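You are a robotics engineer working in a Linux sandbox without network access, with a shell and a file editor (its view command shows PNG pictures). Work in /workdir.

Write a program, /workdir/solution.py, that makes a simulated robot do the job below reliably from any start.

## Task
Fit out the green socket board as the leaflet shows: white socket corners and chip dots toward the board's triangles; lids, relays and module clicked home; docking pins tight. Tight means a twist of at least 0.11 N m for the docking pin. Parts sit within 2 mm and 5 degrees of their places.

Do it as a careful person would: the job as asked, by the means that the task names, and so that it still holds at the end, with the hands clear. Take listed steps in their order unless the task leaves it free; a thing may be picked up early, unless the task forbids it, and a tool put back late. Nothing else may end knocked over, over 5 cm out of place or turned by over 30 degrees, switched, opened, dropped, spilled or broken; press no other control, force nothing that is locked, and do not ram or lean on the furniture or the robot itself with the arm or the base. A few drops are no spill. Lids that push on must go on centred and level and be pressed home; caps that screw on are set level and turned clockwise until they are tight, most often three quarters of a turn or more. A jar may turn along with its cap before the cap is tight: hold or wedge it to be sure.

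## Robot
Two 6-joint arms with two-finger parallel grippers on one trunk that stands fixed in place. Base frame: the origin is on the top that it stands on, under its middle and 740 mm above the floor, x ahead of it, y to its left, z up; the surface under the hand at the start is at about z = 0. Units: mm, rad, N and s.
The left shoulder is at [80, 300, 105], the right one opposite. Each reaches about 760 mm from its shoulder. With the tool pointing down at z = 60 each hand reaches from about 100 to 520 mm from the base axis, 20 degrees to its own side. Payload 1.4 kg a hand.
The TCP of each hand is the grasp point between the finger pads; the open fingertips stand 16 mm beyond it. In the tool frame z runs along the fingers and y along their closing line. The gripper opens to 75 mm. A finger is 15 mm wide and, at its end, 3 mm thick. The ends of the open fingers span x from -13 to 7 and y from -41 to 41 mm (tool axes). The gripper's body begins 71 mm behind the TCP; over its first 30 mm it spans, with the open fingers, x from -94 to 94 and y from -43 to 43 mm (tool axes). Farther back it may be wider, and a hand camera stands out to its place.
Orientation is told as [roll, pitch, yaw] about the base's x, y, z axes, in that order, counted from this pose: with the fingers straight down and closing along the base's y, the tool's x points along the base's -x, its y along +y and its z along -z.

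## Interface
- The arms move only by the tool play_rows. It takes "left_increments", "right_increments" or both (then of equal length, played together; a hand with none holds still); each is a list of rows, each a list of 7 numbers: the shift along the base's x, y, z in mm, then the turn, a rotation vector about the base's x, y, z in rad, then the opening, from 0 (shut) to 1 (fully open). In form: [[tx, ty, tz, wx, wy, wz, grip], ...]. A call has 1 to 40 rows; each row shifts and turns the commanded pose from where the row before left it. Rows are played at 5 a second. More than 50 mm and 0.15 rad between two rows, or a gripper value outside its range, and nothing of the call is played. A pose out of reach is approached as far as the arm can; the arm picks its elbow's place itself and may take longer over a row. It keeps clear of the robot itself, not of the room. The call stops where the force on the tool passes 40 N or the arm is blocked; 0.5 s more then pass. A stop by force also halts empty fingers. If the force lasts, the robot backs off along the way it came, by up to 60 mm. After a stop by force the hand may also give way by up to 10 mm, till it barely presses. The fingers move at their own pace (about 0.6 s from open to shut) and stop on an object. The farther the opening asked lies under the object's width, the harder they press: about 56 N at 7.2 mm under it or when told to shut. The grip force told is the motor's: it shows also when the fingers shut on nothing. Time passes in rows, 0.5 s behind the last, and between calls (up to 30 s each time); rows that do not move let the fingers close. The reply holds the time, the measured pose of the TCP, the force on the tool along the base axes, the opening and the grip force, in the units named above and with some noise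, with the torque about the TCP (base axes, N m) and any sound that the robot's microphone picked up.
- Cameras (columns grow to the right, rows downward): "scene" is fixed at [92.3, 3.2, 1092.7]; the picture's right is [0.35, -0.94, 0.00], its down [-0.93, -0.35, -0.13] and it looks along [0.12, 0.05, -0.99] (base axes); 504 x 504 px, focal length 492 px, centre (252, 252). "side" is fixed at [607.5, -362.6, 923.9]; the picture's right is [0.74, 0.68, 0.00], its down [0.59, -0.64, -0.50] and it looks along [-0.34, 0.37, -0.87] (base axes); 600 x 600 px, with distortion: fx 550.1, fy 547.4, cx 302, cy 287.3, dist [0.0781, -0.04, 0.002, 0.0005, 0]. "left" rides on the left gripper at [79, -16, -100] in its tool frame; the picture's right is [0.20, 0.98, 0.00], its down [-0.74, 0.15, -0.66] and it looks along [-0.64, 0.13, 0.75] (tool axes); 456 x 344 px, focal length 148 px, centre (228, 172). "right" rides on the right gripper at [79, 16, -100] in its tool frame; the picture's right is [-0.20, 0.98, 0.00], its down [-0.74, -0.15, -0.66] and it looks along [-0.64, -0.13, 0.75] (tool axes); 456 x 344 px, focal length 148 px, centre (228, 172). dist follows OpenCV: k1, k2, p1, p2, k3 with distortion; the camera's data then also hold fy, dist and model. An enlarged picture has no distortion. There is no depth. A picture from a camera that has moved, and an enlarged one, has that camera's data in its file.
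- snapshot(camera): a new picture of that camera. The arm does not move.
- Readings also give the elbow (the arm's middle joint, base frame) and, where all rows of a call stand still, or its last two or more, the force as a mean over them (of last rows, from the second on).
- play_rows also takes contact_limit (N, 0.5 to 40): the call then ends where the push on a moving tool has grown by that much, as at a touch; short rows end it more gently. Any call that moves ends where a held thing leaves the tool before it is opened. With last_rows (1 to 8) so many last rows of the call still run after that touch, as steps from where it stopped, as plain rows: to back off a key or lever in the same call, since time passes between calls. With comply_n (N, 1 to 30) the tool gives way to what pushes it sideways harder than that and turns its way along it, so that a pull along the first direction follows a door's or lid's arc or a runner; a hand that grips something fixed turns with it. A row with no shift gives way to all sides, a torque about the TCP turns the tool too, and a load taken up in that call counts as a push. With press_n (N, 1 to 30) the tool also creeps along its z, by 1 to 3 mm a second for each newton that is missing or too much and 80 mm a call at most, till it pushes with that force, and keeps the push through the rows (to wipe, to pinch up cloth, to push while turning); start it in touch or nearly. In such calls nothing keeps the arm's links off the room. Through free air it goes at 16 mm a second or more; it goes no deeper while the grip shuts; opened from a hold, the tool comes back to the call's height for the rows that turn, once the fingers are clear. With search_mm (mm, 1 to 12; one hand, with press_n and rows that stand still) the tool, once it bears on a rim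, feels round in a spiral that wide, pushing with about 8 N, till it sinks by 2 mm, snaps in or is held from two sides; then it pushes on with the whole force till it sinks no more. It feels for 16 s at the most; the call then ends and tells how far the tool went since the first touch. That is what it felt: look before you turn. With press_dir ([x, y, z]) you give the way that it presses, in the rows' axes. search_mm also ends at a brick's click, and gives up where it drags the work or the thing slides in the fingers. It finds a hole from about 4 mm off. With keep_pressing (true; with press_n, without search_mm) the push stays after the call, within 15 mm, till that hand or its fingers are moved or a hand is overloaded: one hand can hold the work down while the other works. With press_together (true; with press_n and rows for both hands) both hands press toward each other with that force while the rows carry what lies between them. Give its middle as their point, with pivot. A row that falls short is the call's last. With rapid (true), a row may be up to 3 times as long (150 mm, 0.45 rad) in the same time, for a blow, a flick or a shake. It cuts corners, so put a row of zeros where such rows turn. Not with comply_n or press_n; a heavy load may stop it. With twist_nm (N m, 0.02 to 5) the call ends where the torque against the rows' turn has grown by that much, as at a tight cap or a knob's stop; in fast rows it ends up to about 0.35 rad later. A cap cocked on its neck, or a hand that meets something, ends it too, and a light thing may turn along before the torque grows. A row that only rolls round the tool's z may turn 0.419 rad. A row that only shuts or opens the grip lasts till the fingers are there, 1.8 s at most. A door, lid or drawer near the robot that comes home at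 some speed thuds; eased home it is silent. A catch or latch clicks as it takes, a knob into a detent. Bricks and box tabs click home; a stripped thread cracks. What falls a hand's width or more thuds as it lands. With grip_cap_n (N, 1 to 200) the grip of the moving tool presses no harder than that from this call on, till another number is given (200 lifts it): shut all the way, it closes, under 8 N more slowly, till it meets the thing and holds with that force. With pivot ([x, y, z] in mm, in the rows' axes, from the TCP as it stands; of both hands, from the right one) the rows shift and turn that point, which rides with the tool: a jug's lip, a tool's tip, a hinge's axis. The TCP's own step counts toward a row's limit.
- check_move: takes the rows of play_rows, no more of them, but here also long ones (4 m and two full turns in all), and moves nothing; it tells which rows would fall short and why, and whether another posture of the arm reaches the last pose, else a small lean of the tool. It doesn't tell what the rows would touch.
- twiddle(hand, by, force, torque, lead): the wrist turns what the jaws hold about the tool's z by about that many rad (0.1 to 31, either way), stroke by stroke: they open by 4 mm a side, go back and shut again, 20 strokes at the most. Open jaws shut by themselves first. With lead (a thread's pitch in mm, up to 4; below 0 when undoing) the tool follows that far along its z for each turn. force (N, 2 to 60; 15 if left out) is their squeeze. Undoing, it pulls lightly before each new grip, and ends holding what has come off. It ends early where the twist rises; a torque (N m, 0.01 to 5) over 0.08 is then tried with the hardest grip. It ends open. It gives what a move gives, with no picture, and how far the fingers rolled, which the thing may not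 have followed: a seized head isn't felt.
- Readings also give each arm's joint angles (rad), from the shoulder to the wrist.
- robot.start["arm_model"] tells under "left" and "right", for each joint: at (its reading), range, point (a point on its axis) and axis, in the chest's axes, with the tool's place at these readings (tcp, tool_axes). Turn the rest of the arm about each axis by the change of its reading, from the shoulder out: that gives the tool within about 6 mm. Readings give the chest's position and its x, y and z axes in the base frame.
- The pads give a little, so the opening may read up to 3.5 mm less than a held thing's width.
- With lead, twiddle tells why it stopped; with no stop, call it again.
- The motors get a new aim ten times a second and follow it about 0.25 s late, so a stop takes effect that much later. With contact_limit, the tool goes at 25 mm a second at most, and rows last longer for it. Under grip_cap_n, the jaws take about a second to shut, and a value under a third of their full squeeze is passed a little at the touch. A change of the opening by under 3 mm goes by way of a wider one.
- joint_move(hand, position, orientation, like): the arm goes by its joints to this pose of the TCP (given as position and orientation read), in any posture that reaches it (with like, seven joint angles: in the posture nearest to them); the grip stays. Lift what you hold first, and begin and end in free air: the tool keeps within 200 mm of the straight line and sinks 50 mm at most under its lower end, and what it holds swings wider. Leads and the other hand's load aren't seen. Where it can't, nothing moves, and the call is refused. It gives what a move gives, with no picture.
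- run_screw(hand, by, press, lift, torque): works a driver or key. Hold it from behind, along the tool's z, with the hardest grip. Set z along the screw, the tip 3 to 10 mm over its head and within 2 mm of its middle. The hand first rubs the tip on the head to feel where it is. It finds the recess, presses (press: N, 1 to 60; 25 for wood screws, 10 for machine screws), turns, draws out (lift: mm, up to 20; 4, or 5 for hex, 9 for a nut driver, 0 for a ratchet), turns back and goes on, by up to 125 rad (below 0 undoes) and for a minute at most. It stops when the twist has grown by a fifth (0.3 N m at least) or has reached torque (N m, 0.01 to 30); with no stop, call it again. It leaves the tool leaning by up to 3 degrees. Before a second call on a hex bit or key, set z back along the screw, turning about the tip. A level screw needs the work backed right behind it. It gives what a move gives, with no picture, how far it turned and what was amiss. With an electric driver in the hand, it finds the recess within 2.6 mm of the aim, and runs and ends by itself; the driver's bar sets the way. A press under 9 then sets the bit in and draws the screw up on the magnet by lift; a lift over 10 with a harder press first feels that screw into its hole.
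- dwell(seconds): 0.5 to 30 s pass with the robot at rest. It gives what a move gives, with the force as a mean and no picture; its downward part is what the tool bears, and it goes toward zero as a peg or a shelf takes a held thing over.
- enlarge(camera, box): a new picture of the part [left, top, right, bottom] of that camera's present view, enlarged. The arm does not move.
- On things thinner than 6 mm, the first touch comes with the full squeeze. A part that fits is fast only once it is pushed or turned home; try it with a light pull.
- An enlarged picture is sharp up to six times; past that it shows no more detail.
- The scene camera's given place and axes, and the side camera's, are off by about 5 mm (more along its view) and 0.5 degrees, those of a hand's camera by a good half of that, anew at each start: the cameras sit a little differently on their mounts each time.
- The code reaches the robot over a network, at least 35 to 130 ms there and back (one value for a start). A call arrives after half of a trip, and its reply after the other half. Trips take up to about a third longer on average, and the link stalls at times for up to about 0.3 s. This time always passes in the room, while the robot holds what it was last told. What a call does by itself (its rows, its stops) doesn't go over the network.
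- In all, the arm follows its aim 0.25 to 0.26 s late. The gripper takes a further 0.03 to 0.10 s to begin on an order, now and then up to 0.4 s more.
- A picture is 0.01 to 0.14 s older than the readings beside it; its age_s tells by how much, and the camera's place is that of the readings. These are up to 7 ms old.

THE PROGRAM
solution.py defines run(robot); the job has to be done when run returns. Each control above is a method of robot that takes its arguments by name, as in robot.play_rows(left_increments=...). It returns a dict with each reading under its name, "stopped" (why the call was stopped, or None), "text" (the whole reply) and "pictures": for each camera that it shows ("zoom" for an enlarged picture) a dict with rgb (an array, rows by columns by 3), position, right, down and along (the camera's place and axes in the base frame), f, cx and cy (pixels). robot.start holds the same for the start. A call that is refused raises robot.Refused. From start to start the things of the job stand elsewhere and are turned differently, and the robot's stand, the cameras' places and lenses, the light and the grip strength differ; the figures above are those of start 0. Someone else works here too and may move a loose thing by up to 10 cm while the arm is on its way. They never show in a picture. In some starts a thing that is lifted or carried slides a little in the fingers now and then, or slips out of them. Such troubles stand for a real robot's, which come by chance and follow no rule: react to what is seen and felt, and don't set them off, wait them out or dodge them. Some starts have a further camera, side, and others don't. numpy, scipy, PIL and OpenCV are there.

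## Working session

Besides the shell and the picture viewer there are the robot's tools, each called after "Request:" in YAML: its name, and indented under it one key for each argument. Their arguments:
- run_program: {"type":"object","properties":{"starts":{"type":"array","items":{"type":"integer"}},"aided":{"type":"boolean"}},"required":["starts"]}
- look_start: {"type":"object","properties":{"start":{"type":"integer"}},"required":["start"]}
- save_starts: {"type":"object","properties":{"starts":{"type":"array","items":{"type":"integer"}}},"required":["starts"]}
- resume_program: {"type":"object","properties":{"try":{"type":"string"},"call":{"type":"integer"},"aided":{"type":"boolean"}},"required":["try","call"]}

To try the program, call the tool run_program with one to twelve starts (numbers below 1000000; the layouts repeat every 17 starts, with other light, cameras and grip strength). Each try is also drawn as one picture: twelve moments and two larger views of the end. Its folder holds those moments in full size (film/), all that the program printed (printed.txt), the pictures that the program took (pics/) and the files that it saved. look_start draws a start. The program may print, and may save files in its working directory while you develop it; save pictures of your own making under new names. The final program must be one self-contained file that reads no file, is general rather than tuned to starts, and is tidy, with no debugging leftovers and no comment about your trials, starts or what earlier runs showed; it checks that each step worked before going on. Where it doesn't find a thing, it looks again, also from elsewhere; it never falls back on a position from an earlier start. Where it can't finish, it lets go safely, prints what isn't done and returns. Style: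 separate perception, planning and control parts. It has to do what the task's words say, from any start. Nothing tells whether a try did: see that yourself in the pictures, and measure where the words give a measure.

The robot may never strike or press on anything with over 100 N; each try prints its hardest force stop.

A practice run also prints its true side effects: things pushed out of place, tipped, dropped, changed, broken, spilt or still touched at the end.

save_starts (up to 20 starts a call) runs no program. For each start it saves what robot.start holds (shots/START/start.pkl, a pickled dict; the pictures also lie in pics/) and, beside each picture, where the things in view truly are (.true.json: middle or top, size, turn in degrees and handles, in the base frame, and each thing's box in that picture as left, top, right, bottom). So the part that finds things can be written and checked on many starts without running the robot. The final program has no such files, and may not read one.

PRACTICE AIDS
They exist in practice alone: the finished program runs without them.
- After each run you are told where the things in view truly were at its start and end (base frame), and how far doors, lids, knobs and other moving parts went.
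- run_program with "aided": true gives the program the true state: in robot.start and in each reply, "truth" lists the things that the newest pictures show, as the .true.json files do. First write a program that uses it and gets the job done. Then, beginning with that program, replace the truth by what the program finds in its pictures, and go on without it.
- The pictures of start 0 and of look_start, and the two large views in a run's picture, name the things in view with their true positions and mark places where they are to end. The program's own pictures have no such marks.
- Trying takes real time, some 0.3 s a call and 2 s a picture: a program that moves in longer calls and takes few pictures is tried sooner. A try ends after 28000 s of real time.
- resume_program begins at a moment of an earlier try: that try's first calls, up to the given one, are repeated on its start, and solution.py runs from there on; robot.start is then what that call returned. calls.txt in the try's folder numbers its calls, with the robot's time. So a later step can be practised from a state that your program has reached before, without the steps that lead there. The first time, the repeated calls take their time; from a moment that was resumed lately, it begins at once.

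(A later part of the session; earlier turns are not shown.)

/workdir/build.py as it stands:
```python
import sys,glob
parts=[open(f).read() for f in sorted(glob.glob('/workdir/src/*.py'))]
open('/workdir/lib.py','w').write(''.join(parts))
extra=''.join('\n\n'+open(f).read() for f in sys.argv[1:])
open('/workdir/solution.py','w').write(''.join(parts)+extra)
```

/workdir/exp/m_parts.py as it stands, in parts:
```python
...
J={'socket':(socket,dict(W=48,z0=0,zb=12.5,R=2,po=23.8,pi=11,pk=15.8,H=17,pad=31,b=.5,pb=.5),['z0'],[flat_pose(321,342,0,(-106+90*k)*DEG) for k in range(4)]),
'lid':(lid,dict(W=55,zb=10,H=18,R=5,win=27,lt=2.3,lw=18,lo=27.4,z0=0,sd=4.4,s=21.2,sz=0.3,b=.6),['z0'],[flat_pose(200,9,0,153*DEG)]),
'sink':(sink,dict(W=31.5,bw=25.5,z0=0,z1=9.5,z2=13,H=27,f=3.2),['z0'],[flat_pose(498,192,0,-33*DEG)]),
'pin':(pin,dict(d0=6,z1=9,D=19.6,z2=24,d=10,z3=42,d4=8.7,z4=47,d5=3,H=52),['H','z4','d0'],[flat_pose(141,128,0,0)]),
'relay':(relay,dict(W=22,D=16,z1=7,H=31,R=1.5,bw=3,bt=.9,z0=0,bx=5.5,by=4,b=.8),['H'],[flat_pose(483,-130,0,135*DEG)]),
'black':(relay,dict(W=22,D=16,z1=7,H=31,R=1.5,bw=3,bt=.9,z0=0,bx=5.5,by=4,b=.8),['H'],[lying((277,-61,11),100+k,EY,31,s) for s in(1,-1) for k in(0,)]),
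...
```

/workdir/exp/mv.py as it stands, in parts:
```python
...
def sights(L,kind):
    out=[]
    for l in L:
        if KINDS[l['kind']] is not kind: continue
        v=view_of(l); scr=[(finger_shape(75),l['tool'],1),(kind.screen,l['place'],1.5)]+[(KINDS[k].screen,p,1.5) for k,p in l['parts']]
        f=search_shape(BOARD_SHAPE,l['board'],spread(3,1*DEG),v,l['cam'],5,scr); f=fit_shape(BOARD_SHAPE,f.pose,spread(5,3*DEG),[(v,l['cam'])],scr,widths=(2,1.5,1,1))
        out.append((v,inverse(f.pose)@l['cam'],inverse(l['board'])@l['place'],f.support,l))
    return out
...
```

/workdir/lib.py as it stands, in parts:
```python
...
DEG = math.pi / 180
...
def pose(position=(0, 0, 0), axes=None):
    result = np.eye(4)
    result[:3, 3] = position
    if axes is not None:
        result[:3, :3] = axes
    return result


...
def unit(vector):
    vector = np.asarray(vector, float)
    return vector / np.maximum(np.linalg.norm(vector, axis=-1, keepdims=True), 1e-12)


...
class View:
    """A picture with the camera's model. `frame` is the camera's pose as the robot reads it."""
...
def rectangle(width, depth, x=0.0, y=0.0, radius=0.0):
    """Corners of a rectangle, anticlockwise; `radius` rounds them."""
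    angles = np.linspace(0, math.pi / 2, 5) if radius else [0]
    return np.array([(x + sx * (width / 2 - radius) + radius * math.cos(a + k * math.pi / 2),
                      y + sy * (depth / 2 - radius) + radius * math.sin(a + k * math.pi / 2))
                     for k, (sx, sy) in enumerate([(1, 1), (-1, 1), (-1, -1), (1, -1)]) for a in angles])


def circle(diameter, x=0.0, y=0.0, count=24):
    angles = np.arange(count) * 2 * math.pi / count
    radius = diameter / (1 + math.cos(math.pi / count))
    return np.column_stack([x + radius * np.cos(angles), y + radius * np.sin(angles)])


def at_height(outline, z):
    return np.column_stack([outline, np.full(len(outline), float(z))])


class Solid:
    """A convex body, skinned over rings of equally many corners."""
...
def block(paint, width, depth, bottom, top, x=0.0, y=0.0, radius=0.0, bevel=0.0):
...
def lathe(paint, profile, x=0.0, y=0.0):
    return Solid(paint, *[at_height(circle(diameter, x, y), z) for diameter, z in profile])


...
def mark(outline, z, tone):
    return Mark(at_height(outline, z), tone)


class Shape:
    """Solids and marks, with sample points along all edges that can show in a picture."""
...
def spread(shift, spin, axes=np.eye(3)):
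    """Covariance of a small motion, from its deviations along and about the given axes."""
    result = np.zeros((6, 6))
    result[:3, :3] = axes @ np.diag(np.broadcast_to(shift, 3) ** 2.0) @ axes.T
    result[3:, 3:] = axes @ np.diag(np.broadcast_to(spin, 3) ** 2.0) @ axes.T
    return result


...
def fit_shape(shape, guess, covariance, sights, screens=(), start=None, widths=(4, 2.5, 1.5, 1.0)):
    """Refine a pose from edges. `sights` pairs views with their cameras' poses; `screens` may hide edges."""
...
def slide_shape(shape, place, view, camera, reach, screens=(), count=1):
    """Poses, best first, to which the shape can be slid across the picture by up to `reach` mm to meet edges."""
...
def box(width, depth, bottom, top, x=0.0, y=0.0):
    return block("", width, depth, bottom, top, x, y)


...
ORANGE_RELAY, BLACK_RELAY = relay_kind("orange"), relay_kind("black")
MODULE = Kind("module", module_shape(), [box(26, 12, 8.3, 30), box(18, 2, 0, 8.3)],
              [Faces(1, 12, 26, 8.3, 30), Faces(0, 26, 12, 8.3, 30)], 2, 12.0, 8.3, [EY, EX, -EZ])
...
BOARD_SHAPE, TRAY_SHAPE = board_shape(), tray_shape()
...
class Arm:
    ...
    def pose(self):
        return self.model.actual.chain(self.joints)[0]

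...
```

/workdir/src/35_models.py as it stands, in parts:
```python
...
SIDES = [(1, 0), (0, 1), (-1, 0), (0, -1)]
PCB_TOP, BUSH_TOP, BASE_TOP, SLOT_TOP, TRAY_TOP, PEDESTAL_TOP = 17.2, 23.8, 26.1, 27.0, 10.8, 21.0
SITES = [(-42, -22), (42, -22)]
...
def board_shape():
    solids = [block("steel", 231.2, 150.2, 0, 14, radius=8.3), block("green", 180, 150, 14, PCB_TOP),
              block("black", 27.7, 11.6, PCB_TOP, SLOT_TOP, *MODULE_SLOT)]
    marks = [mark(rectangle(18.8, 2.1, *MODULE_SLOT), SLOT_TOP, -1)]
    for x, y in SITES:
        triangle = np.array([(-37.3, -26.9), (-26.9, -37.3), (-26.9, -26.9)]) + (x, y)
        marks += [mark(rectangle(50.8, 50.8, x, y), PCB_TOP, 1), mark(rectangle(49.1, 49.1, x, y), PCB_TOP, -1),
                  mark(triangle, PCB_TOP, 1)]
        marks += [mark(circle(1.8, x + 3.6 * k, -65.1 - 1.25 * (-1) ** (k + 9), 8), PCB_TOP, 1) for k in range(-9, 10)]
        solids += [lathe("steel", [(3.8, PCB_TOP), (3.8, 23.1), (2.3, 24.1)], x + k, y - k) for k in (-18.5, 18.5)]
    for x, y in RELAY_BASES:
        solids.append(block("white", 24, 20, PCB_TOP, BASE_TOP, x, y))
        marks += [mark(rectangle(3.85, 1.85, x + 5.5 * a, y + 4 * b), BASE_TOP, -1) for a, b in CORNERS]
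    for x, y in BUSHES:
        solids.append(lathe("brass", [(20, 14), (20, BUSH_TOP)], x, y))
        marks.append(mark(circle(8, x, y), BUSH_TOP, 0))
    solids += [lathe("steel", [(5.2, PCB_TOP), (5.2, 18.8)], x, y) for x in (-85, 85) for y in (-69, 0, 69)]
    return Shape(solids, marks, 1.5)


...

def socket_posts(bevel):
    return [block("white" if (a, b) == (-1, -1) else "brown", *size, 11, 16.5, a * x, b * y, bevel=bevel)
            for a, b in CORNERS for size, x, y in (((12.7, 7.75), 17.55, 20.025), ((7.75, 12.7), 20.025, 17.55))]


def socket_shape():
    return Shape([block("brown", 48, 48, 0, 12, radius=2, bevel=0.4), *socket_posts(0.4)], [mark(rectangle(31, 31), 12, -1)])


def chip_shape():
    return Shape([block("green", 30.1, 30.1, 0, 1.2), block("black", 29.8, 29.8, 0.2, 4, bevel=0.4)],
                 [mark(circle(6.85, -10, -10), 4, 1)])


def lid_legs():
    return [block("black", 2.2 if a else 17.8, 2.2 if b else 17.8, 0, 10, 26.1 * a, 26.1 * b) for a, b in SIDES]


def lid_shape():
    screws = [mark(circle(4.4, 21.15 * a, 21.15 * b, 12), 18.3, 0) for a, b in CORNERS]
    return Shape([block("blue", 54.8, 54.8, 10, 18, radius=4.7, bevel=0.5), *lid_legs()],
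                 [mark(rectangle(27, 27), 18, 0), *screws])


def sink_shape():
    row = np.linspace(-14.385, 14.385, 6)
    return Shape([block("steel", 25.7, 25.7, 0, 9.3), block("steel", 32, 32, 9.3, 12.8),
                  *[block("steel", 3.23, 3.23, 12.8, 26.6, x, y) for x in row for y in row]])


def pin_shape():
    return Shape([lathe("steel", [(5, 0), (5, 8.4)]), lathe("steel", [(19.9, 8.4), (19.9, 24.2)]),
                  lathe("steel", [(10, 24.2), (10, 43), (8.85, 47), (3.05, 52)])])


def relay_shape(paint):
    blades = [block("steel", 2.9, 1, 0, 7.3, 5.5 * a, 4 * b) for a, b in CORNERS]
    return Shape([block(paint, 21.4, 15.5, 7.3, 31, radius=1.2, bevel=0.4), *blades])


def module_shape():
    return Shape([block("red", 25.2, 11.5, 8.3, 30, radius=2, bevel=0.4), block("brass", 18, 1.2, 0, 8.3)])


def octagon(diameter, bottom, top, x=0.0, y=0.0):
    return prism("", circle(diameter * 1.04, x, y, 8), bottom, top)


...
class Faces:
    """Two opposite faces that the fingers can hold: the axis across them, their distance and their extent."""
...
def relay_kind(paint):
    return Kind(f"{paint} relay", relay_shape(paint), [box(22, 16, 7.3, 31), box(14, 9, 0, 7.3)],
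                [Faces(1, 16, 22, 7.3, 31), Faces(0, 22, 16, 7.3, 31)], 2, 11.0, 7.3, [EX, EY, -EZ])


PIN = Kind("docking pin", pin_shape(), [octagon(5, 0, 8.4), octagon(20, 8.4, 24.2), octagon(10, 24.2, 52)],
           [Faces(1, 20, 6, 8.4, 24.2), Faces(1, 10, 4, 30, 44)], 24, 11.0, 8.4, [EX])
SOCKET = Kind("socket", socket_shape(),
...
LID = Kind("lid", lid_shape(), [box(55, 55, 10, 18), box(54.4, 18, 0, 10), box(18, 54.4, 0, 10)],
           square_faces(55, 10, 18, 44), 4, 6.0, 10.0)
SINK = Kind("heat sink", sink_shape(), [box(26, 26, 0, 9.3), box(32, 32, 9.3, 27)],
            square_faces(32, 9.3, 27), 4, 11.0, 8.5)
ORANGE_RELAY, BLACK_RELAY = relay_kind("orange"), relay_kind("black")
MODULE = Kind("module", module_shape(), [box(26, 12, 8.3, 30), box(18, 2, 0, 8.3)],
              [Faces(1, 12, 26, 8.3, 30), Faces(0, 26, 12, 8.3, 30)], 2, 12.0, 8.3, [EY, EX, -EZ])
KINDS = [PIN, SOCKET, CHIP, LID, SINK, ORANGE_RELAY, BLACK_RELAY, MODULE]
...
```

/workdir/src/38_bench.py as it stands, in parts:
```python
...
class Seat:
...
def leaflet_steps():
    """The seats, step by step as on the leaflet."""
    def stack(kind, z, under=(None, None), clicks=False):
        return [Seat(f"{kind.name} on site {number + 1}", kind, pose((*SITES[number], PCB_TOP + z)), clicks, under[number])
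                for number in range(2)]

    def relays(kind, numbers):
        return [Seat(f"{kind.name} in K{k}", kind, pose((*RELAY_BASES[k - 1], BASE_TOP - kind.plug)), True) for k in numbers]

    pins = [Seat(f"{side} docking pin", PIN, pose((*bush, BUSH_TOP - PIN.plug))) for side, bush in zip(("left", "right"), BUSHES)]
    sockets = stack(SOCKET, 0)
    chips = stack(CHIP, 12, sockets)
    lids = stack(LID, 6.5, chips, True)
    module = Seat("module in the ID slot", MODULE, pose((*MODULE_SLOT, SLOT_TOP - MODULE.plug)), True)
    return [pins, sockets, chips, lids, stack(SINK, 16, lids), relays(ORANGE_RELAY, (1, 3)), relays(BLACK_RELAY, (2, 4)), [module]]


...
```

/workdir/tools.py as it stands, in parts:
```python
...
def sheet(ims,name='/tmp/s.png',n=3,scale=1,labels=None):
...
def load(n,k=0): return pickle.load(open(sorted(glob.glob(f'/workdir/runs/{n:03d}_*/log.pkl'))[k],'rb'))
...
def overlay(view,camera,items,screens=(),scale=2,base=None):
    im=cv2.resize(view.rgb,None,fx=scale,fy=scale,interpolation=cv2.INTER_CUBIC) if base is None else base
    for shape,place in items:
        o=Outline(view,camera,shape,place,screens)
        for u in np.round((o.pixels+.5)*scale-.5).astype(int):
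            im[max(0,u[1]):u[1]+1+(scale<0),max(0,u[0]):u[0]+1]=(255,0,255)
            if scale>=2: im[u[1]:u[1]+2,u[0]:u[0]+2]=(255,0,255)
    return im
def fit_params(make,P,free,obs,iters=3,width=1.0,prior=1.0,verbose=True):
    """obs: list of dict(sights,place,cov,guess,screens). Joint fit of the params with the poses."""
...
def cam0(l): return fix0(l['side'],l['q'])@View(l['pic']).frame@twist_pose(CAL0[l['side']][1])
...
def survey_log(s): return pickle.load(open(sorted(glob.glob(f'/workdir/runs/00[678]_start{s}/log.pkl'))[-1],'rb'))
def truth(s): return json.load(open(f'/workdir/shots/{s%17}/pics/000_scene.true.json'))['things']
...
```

View /tmp/s.png

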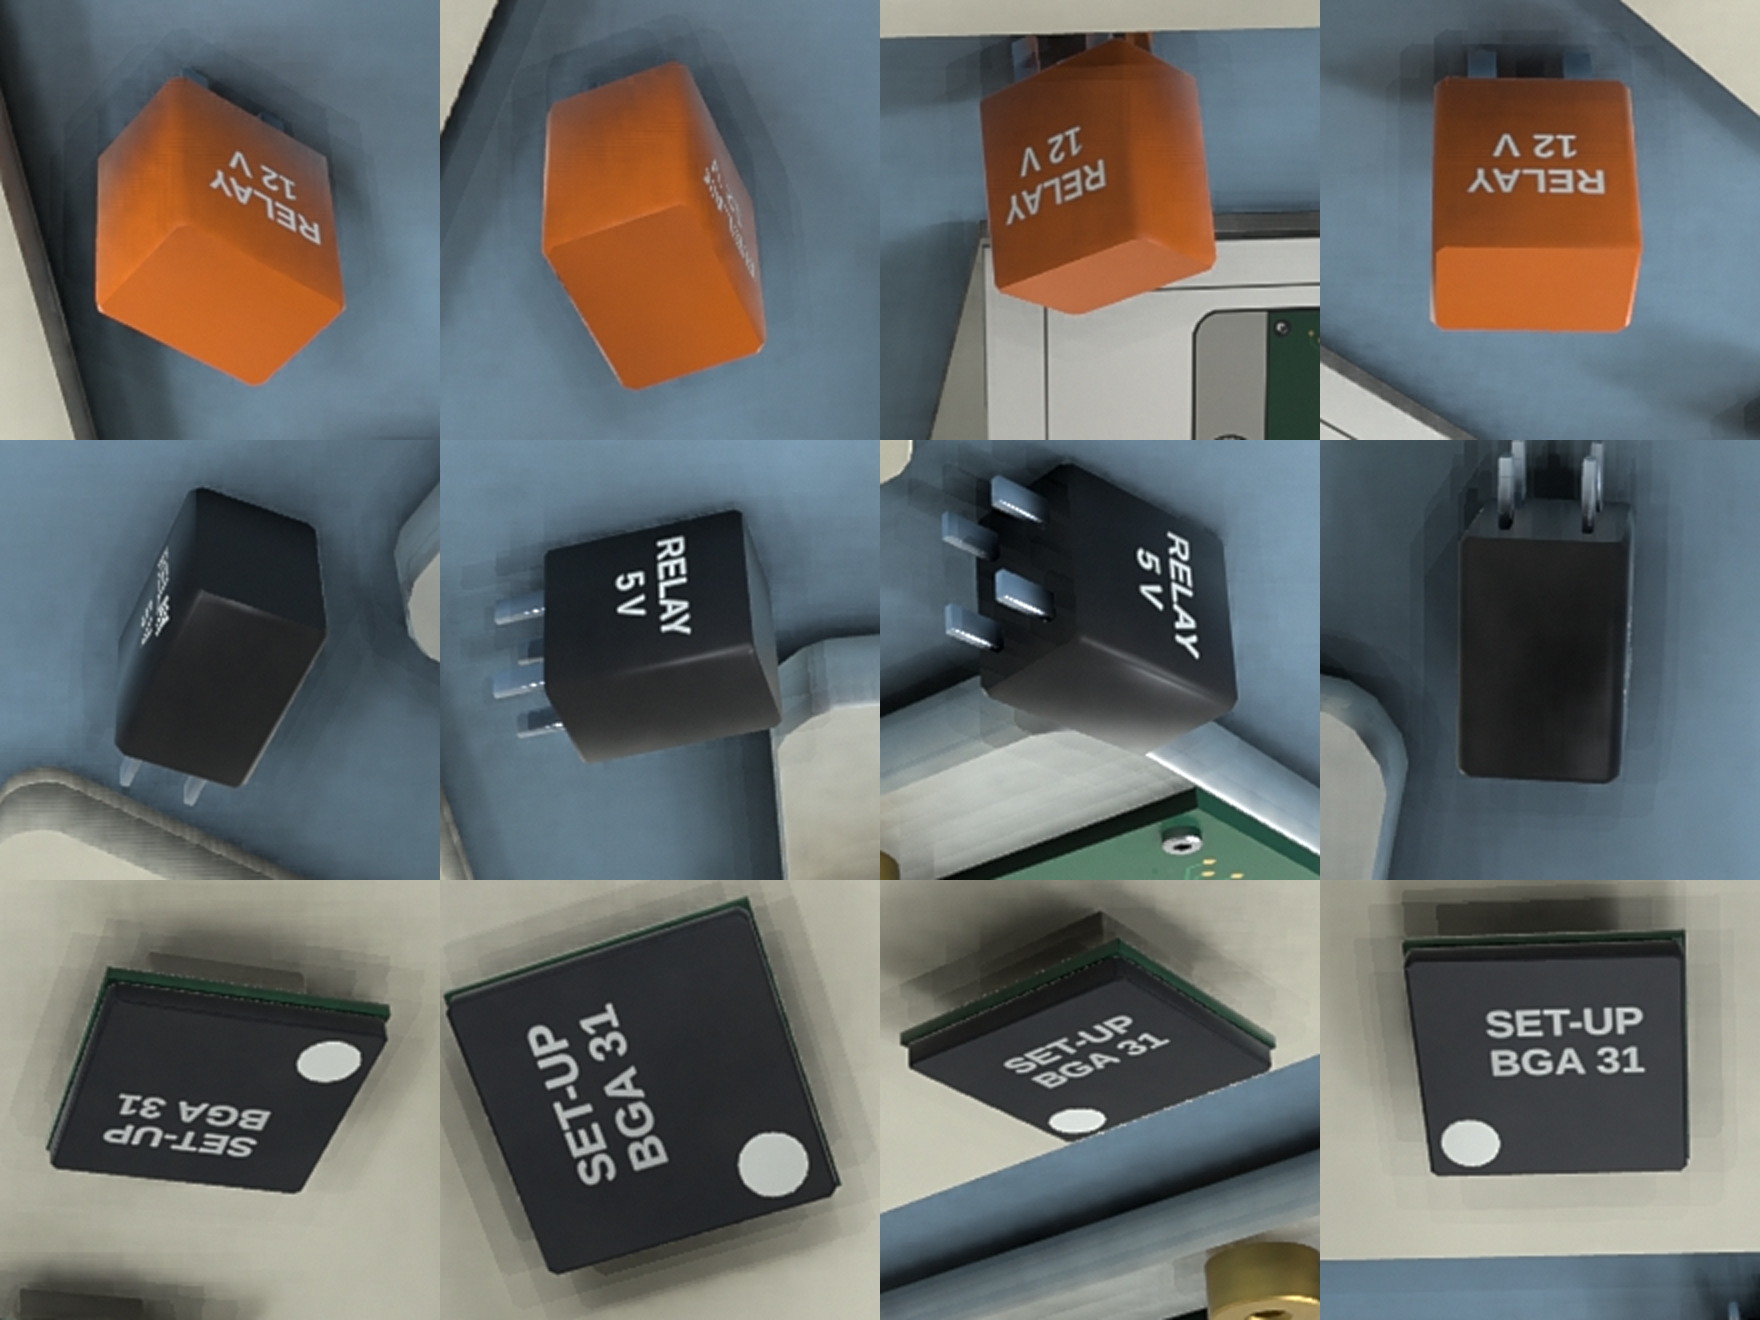

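```bash
cd /workdir && cat > exp/mv2.py <<'EOF'
from tools import *
import m_parts as M
G=M.G; Q=M.Q
def relay(p):
    g=G(p)
    return Shape([block('orange',g.W,g.D,g.z1,g.H,radius=g.R)]+[block('steel',g.bw,g.bt,g.z0,g.z1,a*g.bx,b*g.by) for a,b in Q])
def chip(p):
    g=G(p)
    return Shape([block('green',g.W,g.W,g.z0,g.z1),block('black',g.w,g.w,g.z1,g.H,radius=g.R)],[mark(circle(g.d,-g.c,-g.c),g.H,1)])
L=load(5); ims=[]
for name,make,P,fixed in [('relay',relay,dict(W=22.05,D=16.05,z1=7.3,H=31,R=1.7,bw=3,bt=1,z0=0,bx=5.5,by=4),['W','D','H']),('black',relay,dict(W=22.05,D=16.05,z1=7.3,H=31,R=1.7,bw=3,bt=1,z0=0,bx=5.5,by=4),['W','D','H']),
   ('chip',chip,dict(W=31,z0=0,z1=1.2,w=30.4,H=4,d=7,c=10.2,R=1),['W','H'])]:
    S=make(P); obs=[]; places=M.J[name][3]
    for l in L:
        if l['tag']!=name: continue
        v=View(l['pic']); c=cam0(l); cov=spread(4,np.array([.5,.5,2])*DEG)
        fs=[(fit_shape(S,g,cov,[(v,c)],start=p,widths=(6,4,2.5,1.5)),g) for g in places for _,p in slide_shape(S,g,v,c,8,count=2)]
        f,p=max(fs,key=lambda f:f[0].support); obs.append(dict(sights=[(v,c)],place=f.pose,guess=p,cov=spread(4,np.array([.5,.5,1])*DEG)))
    free=[k for k in P if k not in fixed]
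    P=fit_params(make,P,free,obs,3,2,verbose=False); print(name,end=' '); P=fit_params(make,P,free,obs,4,1.0); S=make(P)
    print('   ',[(o['place'][:3,3].round(1).tolist(),round(float(o['support']),2)) for o in obs])
    ims+=[overlay(*o['sights'][0],[(S,o['place'])],scale=2)[120:560,230:680] for o in obs[:4]]
sheet(ims,n=4)
EOF
./py exp/mv2.py
```

```text
relay support 0.72 z1=6.60(0.14) R=0.82(0.12) bw=3.30(0.13) bt=0.92(0.19) z0=-0.77(0.21) bx=5.63(0.07) by=4.26(0.09)
    [([483.3, -133.2, -7.0], 0.72), ([486.1, -131.6, -7.3], 0.72), ([490.3, -126.2, -6.3], 0.69), ([487.4, -124.1, -7.6], 0.76), ([483.7, -126.1, -7.0], 0.7)]
black support 0.71 z1=6.34(0.15) R=0.85(0.18) bw=2.95(0.09) bt=1.21(0.06) z0=-0.98(0.19) bx=5.75(0.05) by=4.16(0.03)
    [([282.6, -81.7, 2.6], 0.7), ([286.9, -77.7, 4.5], 0.75), ([284.9, -71.0, 3.0], 0.67), ([280.5, -77.0, 5.5], 0.72)]
chip support 0.79 z0=-0.55(0.08) z1=0.75(0.06) w=30.90(0.07) d=7.07(0.10) c=10.26(0.06) R=0.91(0.22)
    [([306.9, -136.4, 17.8], 0.8), ([304.6, -133.7, 17.1], 0.77), ([309.0, -128.4, 14.1], 0.73), ([305.6, -131.4, 15.5], 0.87)]
```

View /tmp/s.png

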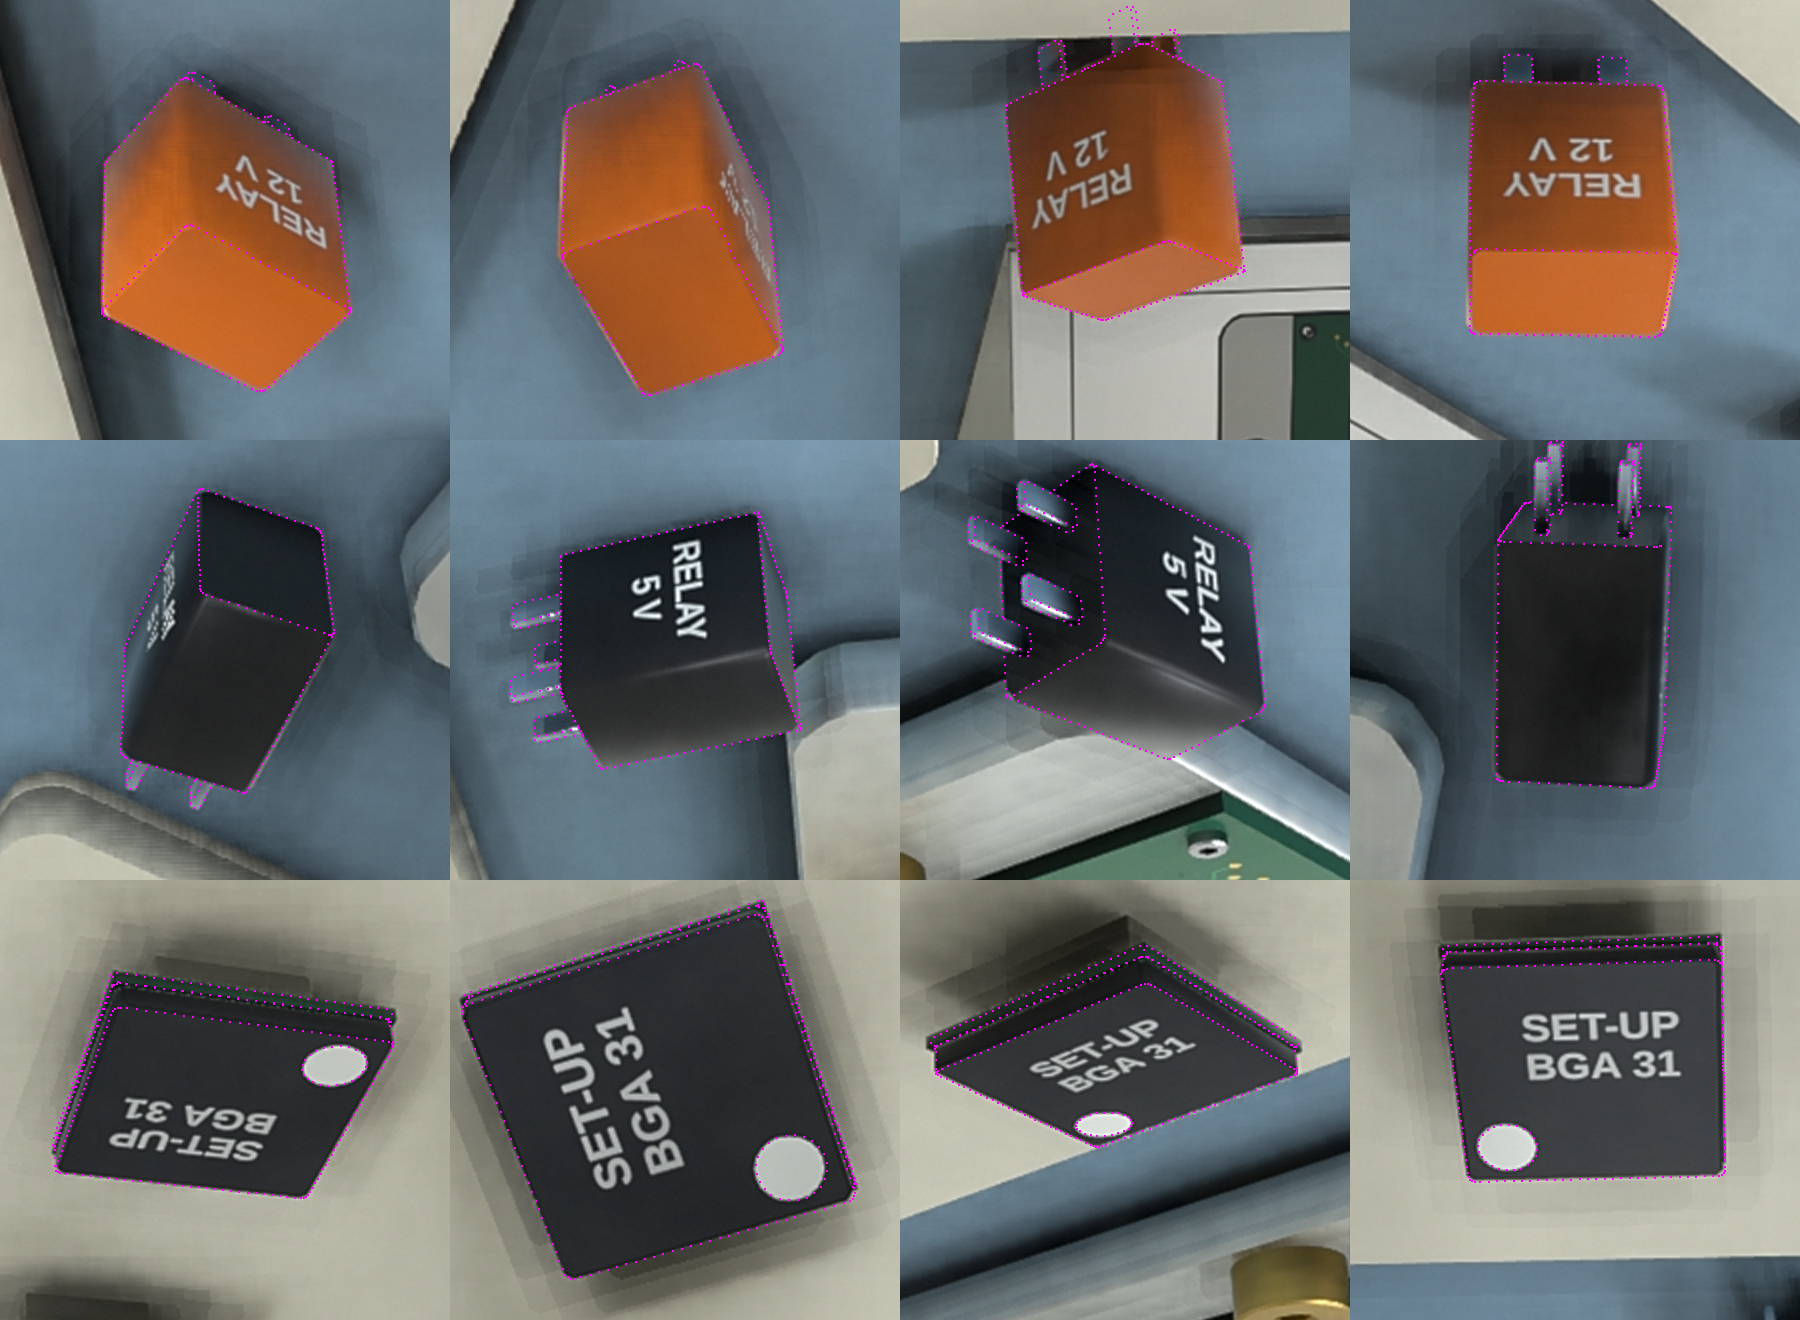

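```bash
cd /workdir && cat > exp/mv3.py <<'EOF'
from tools import *
import m_parts as M, mv
G=M.G; Q=M.Q
def rblock(paint,W,D,z0,z1,R,b0,b1):
    r=lambda b:rectangle(W-2*b,D-2*b,0,0,max(R-b,.1))
    return Solid(paint,at_height(r(b0),z0),at_height(r(0),z0+b0),at_height(r(0),z1-b1),at_height(r(b1),z1))
def relay(p):
    g=G(p)
    return Shape([rblock('orange',g.W,g.D,g.z1,g.H,g.R,max(g.b0,.05),max(g.b1,.05))]+[block('steel',g.bw,g.bt,g.z0,g.z1,a*g.bx,b*g.by) for a,b in Q])
def module(p):
    g=G(p)
    return Shape([rblock('red',g.W,g.D,g.z1,g.H,g.R,max(g.b0,.05),max(g.b1,.05)),block('brass',g.bw,g.bt,g.z0,g.z1)])
L5=load(5); LL=[load(20,0),load(20,1)]; ims=[]
for names,kind,make,P,fixed in [(('relay','black'),ORANGE_RELAY,relay,dict(W=22,D=16,z1=7.3,H=31,R=1.7,bw=3,bt=1,z0=0,bx=5.5,by=4,b0=.4,b1=.4),['H']),
  (('module',),MODULE,module,dict(W=26.3,D=12.2,z1=8,H=30,R=2.6,bw=18,bt=1,z0=0,b0=.6,b1=.6),['H'])]:
    S=make(P); obs=[]
    for name in names:
      for l in L5:
        if l['tag']!=name: continue
        v=View(l['pic']); c=cam0(l); cov=spread(4,np.array([.5,.5,2])*DEG)
        fs=[(fit_shape(S,g,cov,[(v,c)],start=p,widths=(6,4,2.5,1.5)),g) for g in M.J[name][3] for _,p in slide_shape(S,g,v,c,8,count=2)]
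        f,p=max(fs,key=lambda f:f[0].support); obs.append(dict(sights=[(v,c)],place=f.pose,guess=p,cov=spread(6,np.array([.5,.5,1])*DEG)))
    n=len(obs)
    for L in LL:
        T=mv.sights(L,kind); g=T[0][2]; scr=[(BOARD_SHAPE,np.eye(4),-.5)]+([(Shape([box(30,24,0,31,35,48)]),np.eye(4),0)] if kind is not MODULE else [])
        f=fit_shape(S,g,spread(3,3*DEG),[s[:2] for s in T],scr,widths=(8,6,4,2.5,1.5,1)); obs.append(dict(sights=[s[:2] for s in T],place=f.pose,guess=f.pose,cov=spread(2,2*DEG),screens=scr))
    free=[k for k in P if k not in fixed]
    P=fit_params(make,P,free,obs,3,2,verbose=False); print(name,end=' '); P=fit_params(make,P,free,obs,5,1.0); S=make(P)
    print('   ',[(o['place'][:3,3].round(1).tolist(),round(float(o['support']),2)) for o in obs])
    for o in obs[n:]:
        for s in o['sights']:
            h=fit_shape(S,o['place'],spread(3,1*DEG),[s],o['screens'][:1]); d=h.pose[:3,3]-o['place'][:3,3]; u=unit(s[1][:3,3]-o['place'][:3,3]); print('   %.2f/%.2f'%(d@u,np.linalg.norm(d-u*(d@u))),end='')
        print()
    ims+=[overlay(*o['sights'][0],[(S,o['place'])],scale=2)[120:560,230:680] for o in obs[:n][-8:]]
sheet(ims,n=4)
EOF
./py exp/mv3.py
```

```text
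black support 0.72 W=22.16(0.05) D=16.12(0.05) z1=6.63(0.08) R=1.58(0.08) bw=2.98(0.07) bt=1.18(0.06) z0=-0.54(0.11) bx=5.61(0.04) by=4.09(0.03) b0=0.48(0.07) b1=0.23(0.03)
    [([483.3, -131.7, -5.6], 0.74), ([485.5, -130.4, -5.7], 0.73), ([487.5, -126.6, -5.2], 0.69), ([486.0, -125.5, -6.0], 0.75), ([483.6, -126.5, -6.2], 0.72), ([281.6, -80.2, 5.3], 0.73), ([284.4, -77.7, 6.6], 0.77), ([282.9, -73.9, 5.1], 0.71), ([280.5, -77.8, 7.6], 0.72), ([35.6, 47.8, 18.6], 0.69), ([35.6, 47.7, 18.6], 0.64)]
   -1.10/0.28   -0.40/0.97   0.12/0.21   -1.17/0.23   -0.84/0.05   0.41/0.67   -0.34/0.44   -0.18/0.19
   -1.35/0.39   0.72/1.14   -0.14/0.32   -1.29/0.37   1.31/1.01   0.55/0.75   -0.13/0.57   0.85/0.12
module support 0.75 W=26.34(0.06) D=12.28(0.12) z1=7.92(0.03) R=2.67(0.14) bw=18.30(0.05) bt=1.01(0.07) z0=-0.26(0.04) b0=0.61(0.05) b1=0.60(0.06)
    [([487.7, -208.6, 3.4], 0.75), ([489.1, -206.1, -0.5], 0.75), ([486.8, -204.0, 1.0], 0.72), ([485.1, -201.5, 0.9], 0.7), ([484.2, -203.7, 2.3], 0.8), ([42.3, -34.0, 23.2], 0.77), ([42.4, -34.1, 23.3], 0.74)]
   -0.46/0.04   -0.08/0.10   -0.21/0.01   -0.26/0.10   0.39/0.12   0.36/0.10   -0.61/0.11   0.47/0.07
   -0.83/0.08   -0.34/0.10   -0.49/0.10   -0.60/0.12   1.01/0.24   0.93/0.09   0.33/0.10   1.36/0.09
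```

View /tmp/s.png

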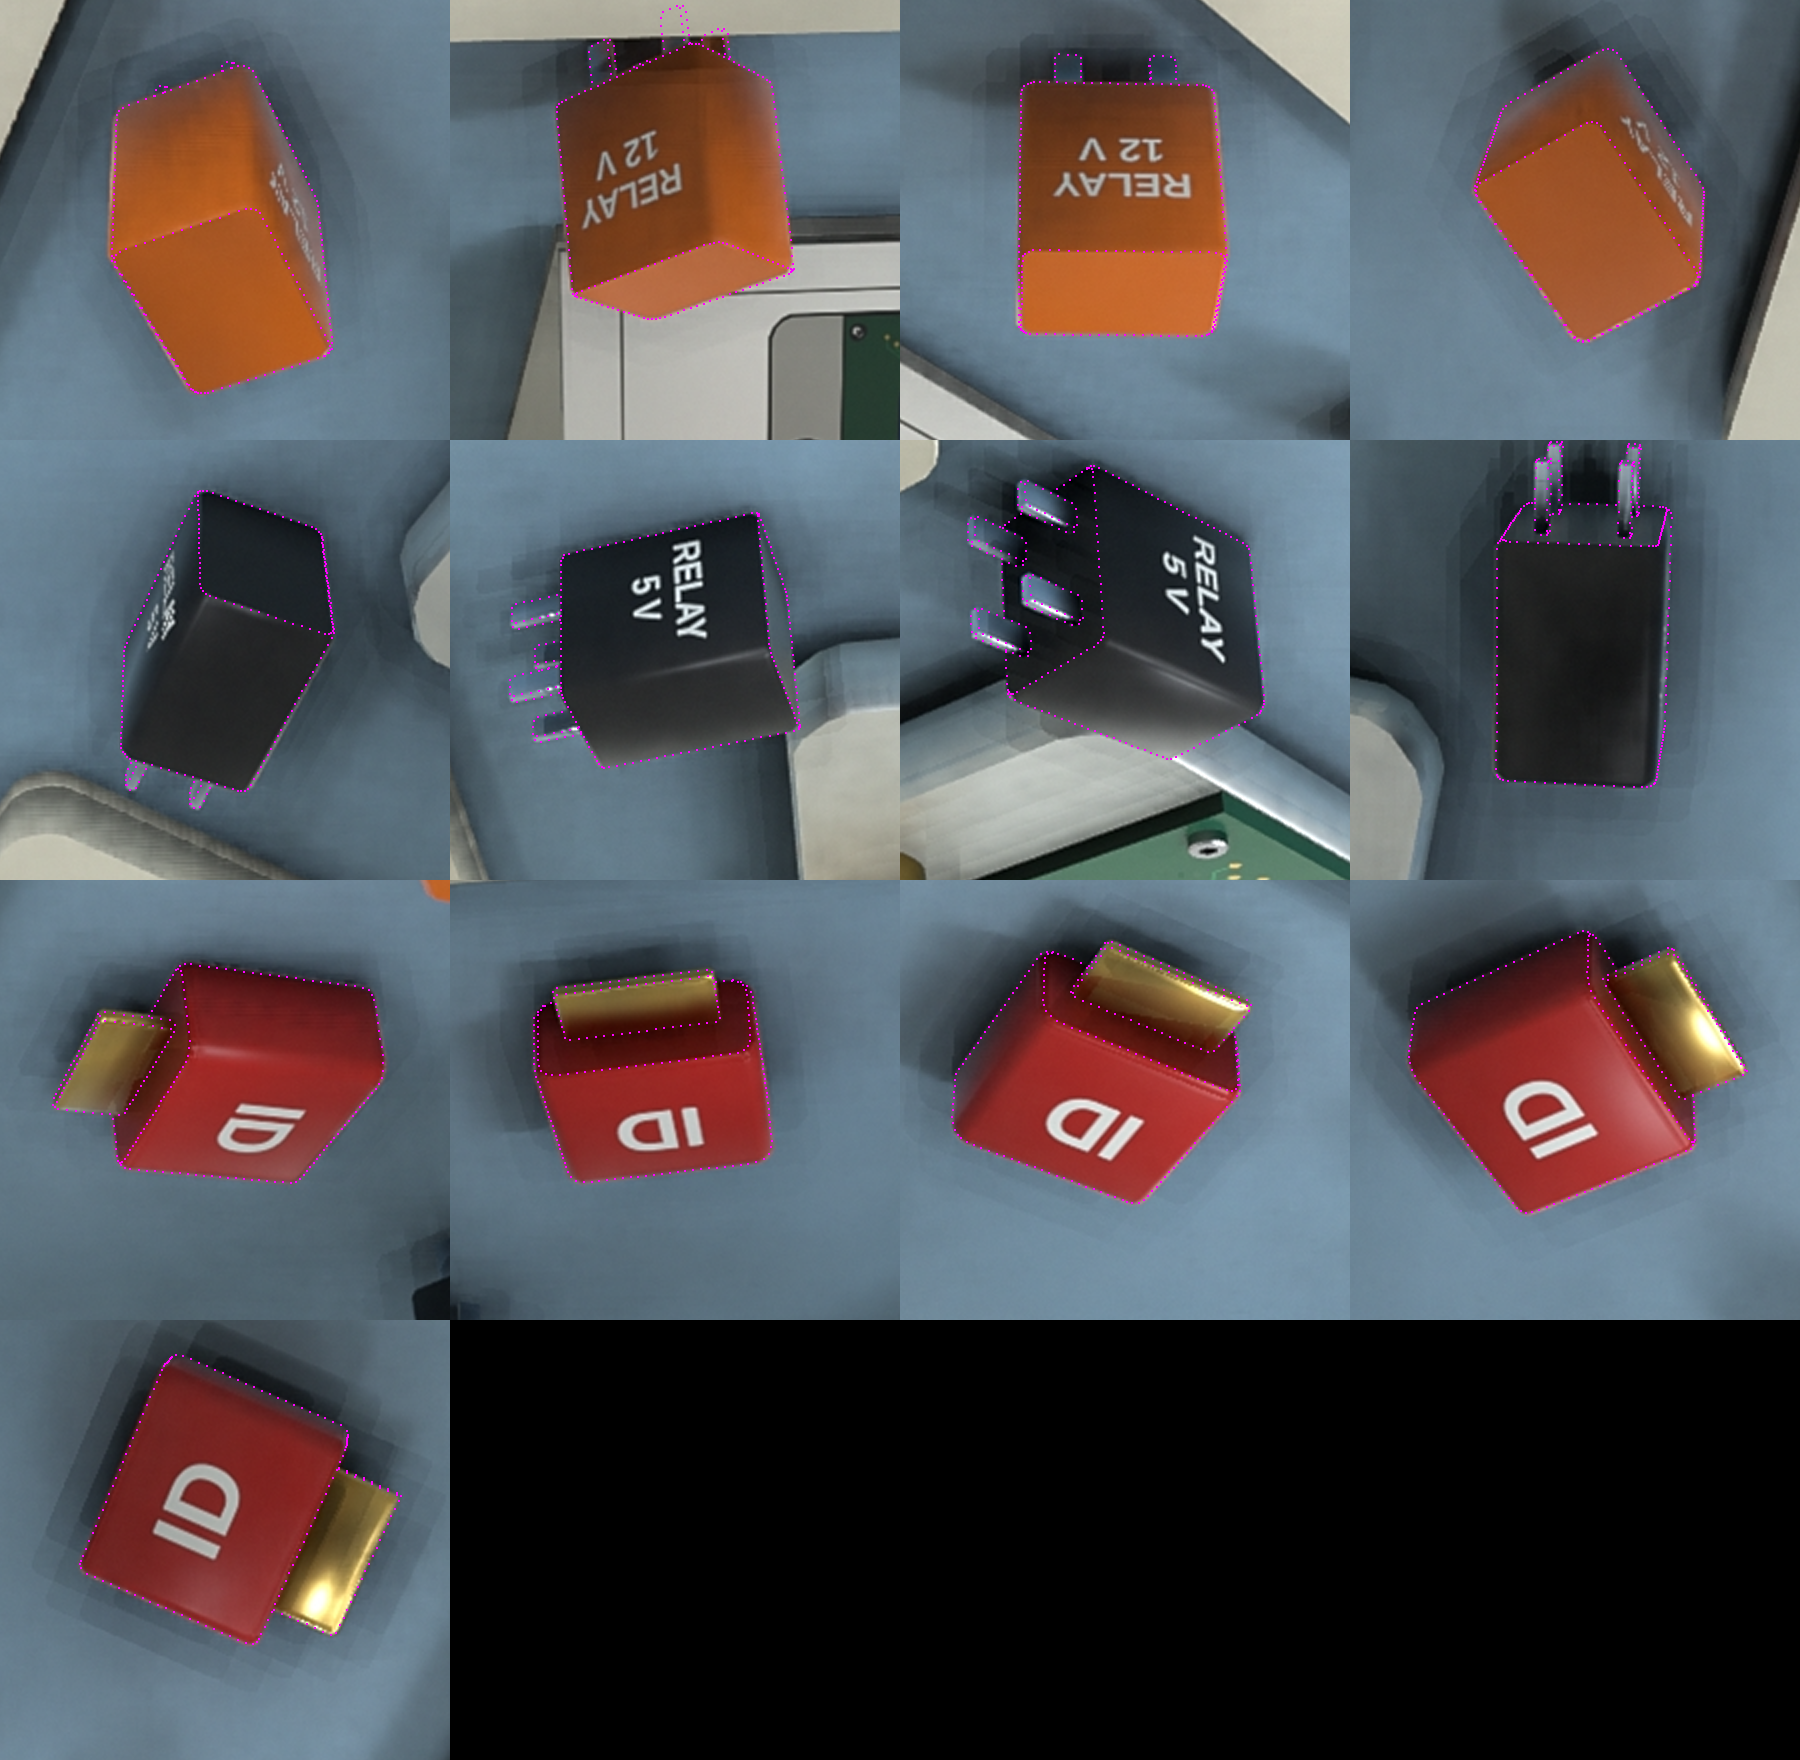

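```bash
cd /workdir && python3 - <<'EOF'
import re
p='src/35_models.py'; s=open(p).read()
def rep(a,b):
    global s
    assert a in s,a
    s=s.replace(a,b)
rep("17.2, 23.8, 26.1, 27.0, 10.8, 21.0","17.2, 23.7, 26.1, 26.9, 10.8, 21.0")
rep('block("steel", 231.2, 150.2, 0, 14, radius=8.3), block("green", 180, 150, 14, PCB_TOP)','block("steel", 231, 150, 0, 14.2, radius=8.2), block("green", 179.8, 149.8, 14.2, PCB_TOP)')
rep('block("white", 24, 20, PCB_TOP, BASE_TOP, x, y)','block("white", 24, 19.85, PCB_TOP, BASE_TOP, x, y)')
rep('''def socket_posts(bevel):
    return [block("white" if (a, b) == (-1, -1) else "brown", *size, 11, 16.5, a * x, b * y, bevel=bevel)
            for a, b in CORNERS for size, x, y in (((12.7, 7.75), 17.55, 20.025), ((7.75, 12.7), 20.025, 17.55))]


def socket_shape():
    return Shape([block("brown", 48, 48, 0, 12, radius=2, bevel=0.4), *socket_posts(0.4)], [mark(rectangle(31, 31), 12, -1)])
''','''def socket_shape():
    posts = [block("white" if (a, b) == (-1, -1) else "brown", *size, 11.8, 16.5, a * x, b * y)
             for a, b in CORNERS for size, x, y in (((12.5, 7.6), 17.55, 20), ((7.6, 12.5), 20, 17.55))]
    return Shape([block("brown", 48, 48, 0, 12, radius=2.4), *posts], [mark(rectangle(30.85, 30.85), 12, -1)])
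''')
rep('''Shape([block("green", 30.1, 30.1, 0, 1.2), block("black", 29.8, 29.8, 0.2, 4, bevel=0.4)],
                 [mark(circle(6.85, -10, -10), 4, 1)])''','''Shape([block("green", 31, 31, 0, 1.2), block("black", 30.9, 30.9, 1.2, 4.4, radius=0.9)],
                 [mark(circle(7.05, -10.25, -10.25), 4.4, 1)])''')
rep('''def lid_legs():
    return [block("black", 2.2 if a else 17.8, 2.2 if b else 17.8, 0, 10, 26.1 * a, 26.1 * b) for a, b in SIDES]


def lid_shape():
    screws = [mark(circle(4.4, 21.15 * a, 21.15 * b, 12), 18.3, 0) for a, b in CORNERS]
    return Shape([block("blue", 54.8, 54.8, 10, 18, radius=4.7, bevel=0.5), *lid_legs()],
                 [mark(rectangle(27, 27), 18, 0), *screws])
''','''def lid_shape():
    legs = [block("black", 2 if a else 17.6, 2 if b else 17.6, 0, 10, 26.1 * a, 26.1 * b) for a, b in SIDES]
    screws = [mark(circle(4.4, 21.1 * a, 21.1 * b, 12), 18.2, 0) for a, b in CORNERS]
    return Shape([block("blue", 54.9, 54.9, 10, 18, radius=4.8), *legs], [mark(rectangle(26.7, 26.7), 18, 0), *screws])
''')
rep('''np.linspace(-14.385, 14.385, 6)
    return Shape([block("steel", 25.7, 25.7, 0, 9.3), block("steel", 32, 32, 9.3, 12.8),
                  *[block("steel", 3.23, 3.23, 12.8, 26.6, x, y)''','''np.linspace(-14.38, 14.38, 6)
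    return Shape([block("steel", 25.5, 25.5, 0, 9.5), block("steel", 32.1, 32.1, 9.5, 12.6),
                  *[block("steel", 3.34, 3.34, 12.6, 26.6, x, y)''')
rep('''[lathe("steel", [(5, 0), (5, 8.4)]), lathe("steel", [(19.9, 8.4), (19.9, 24.2)]),
                  lathe("steel", [(10, 24.2), (10, 43), (8.85, 47), (3.05, 52)])]''','''[lathe("steel", [(5, 0), (5, 8)]), lathe("steel", [(19.65, 8), (19.65, 24)]),
                  lathe("steel", [(10, 24), (10, 43.5), (7.3, 49.3), (2.9, 52)])]''')
rep('''block("steel", 2.9, 1, 0, 7.3, 5.5 * a, 4 * b) for a, b in CORNERS]
    return Shape([block(paint, 21.4, 15.5, 7.3, 31, radius=1.2, bevel=0.4), *blades])''','''block("steel", 3, 1.15, -0.2, 7, 5.55 * a, 4.05 * b) for a, b in CORNERS]
    return Shape([block(paint, 22.15, 16.1, 7, 31.2, radius=1.6, bevel=0.3), *blades])''')
rep('''block("red", 25.2, 11.5, 8.3, 30, radius=2, bevel=0.4), block("brass", 18, 1.2, 0, 8.3)''','''block("red", 26.3, 12.25, 8, 30.1, radius=2.65, bevel=0.6), block("brass", 18.25, 1.05, -0.1, 8)''')
rep('''[box(22, 16, 7.3, 31), box(14, 9, 0, 7.3)],
                [Faces(1, 16, 22, 7.3, 31), Faces(0, 22, 16, 7.3, 31)], 2, 11.0, 7.3''','''[box(22, 16, 7, 31), box(14, 9, 0, 7)],
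                [Faces(1, 16, 22, 7, 31), Faces(0, 22, 16, 7, 31)], 2, 11.0, 7.4''')
rep('''[octagon(5, 0, 8.4), octagon(20, 8.4, 24.2), octagon(10, 24.2, 52)],
           [Faces(1, 20, 6, 8.4, 24.2), Faces(1, 10, 4, 30, 44)], 24, 11.0, 8.4''','''[octagon(5, 0, 8), octagon(20, 8, 24), octagon(10, 24, 52)],
           [Faces(1, 20, 6, 8, 24), Faces(1, 10, 4, 30, 44)], 24, 11.0, 8.0''')
rep('''[box(26, 12, 8.3, 30), box(18, 2, 0, 8.3)],
              [Faces(1, 12, 26, 8.3, 30), Faces(0, 26, 12, 8.3, 30)], 2, 12.0, 8.3''','''[box(26, 12, 8, 30), box(18, 2, 0, 8)],
              [Faces(1, 12, 26, 8, 30), Faces(0, 26, 12, 8, 30)], 2, 12.0, 8.0''')
open(p,'w').write(s)
p='src/38_bench.py'; s=open(p).read()
rep("stack(LID, 6.5, chips, True)","stack(LID, 6.7, chips, True)"); rep("stack(SINK, 16, lids)","stack(SINK, 15.7, lids)")
open(p,'w').write(s)
EOF
python3 build.py
./py - <<'EOF'
from tools import *
L=survey_log(8); print(type(L),len(L),[type(l) for l in L]); print(L[1].keys())
EOF
```

```text
<class 'list'> 19 [<class 'dict'>, <class 'dict'>, <class 'dict'>, <class 'dict'>, <class 'dict'>, <class 'dict'>, <class 'dict'>, <class 'dict'>, <class 'dict'>, <class 'dict'>, <class 'dict'>, <class 'dict'>, <class 'dict'>, <class 'dict'>, <class 'dict'>, <class 'dict'>, <class 'dict'>, <class 'dict'>, <class 'dict'>]
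dict_keys(['tag', 'pic', 'q'])
```

```bash
cd /workdir && ./py - <<'EOF'
from tools import *
L=survey_log(8); print(L[1]['pic'].keys(),L[1]['pic']['rgb'].shape,L[1]['q'],[l['tag'] for l in L])
v=View(L[1]['pic']); Image.fromarray(v.rgb).save('/tmp/s.png')
print([ (t['name'],t['centre']) for t in truth(8)])
EOF
```

```text
dict_keys(['position', 'right', 'down', 'along', 'f', 'cx', 'cy', 'age_s', 'rgb']) (1512, 1512, 3) [array([-4.82920559e-01, -8.67165305e-02,  1.84654665e+00,  1.38173567e+00,
        1.57487175e+00,  9.20844296e-05]), array([-0.50013402, -0.09126948,  1.84985901,  1.3799037 ,  1.5737202 ,
       -0.01512471])] ['mosaic', 'mosaic', 'fing', 'fing', 'cal', 'wide', 'cal', 'cal', 'cal', 'cal', 'cal', 'cal', 'wide', 'cal', 'cal', 'cal', 'cal', 'cal', 'end']
[('test socket', [218.0, -96.0, 8.0]), ('set-up chip', [196.0, -294.0, 23.0]), ('heat sink', [494.0, -215.0, 14.0]), ('test socket', [478.0, 234.0, 8.0]), ('set-up chip', [198.0, -366.0, 23.0]), ('heat sink', [66.0, 76.0, 14.0]), ('socket lid', [418.0, 89.0, 9.0]), ('docking pin', [161.0, -127.0, 26.0]), ('socket lid', [351.0, 203.0, 9.0]), ('docking pin', [475.0, -298.0, 26.0]), ('plug-in relay', [255.0, -200.0, 16.0]), ('plug-in relay', [217.0, -188.0, 16.0]), ('plug-in relay', [491.0, -367.0, 16.0]), ('plug-in relay', [124.0, -335.0, 8.0]), ('memory module', [248.0, -419.0, 6.0]), ('thumb nut', [381.0, 345.0, 17.0])]
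```

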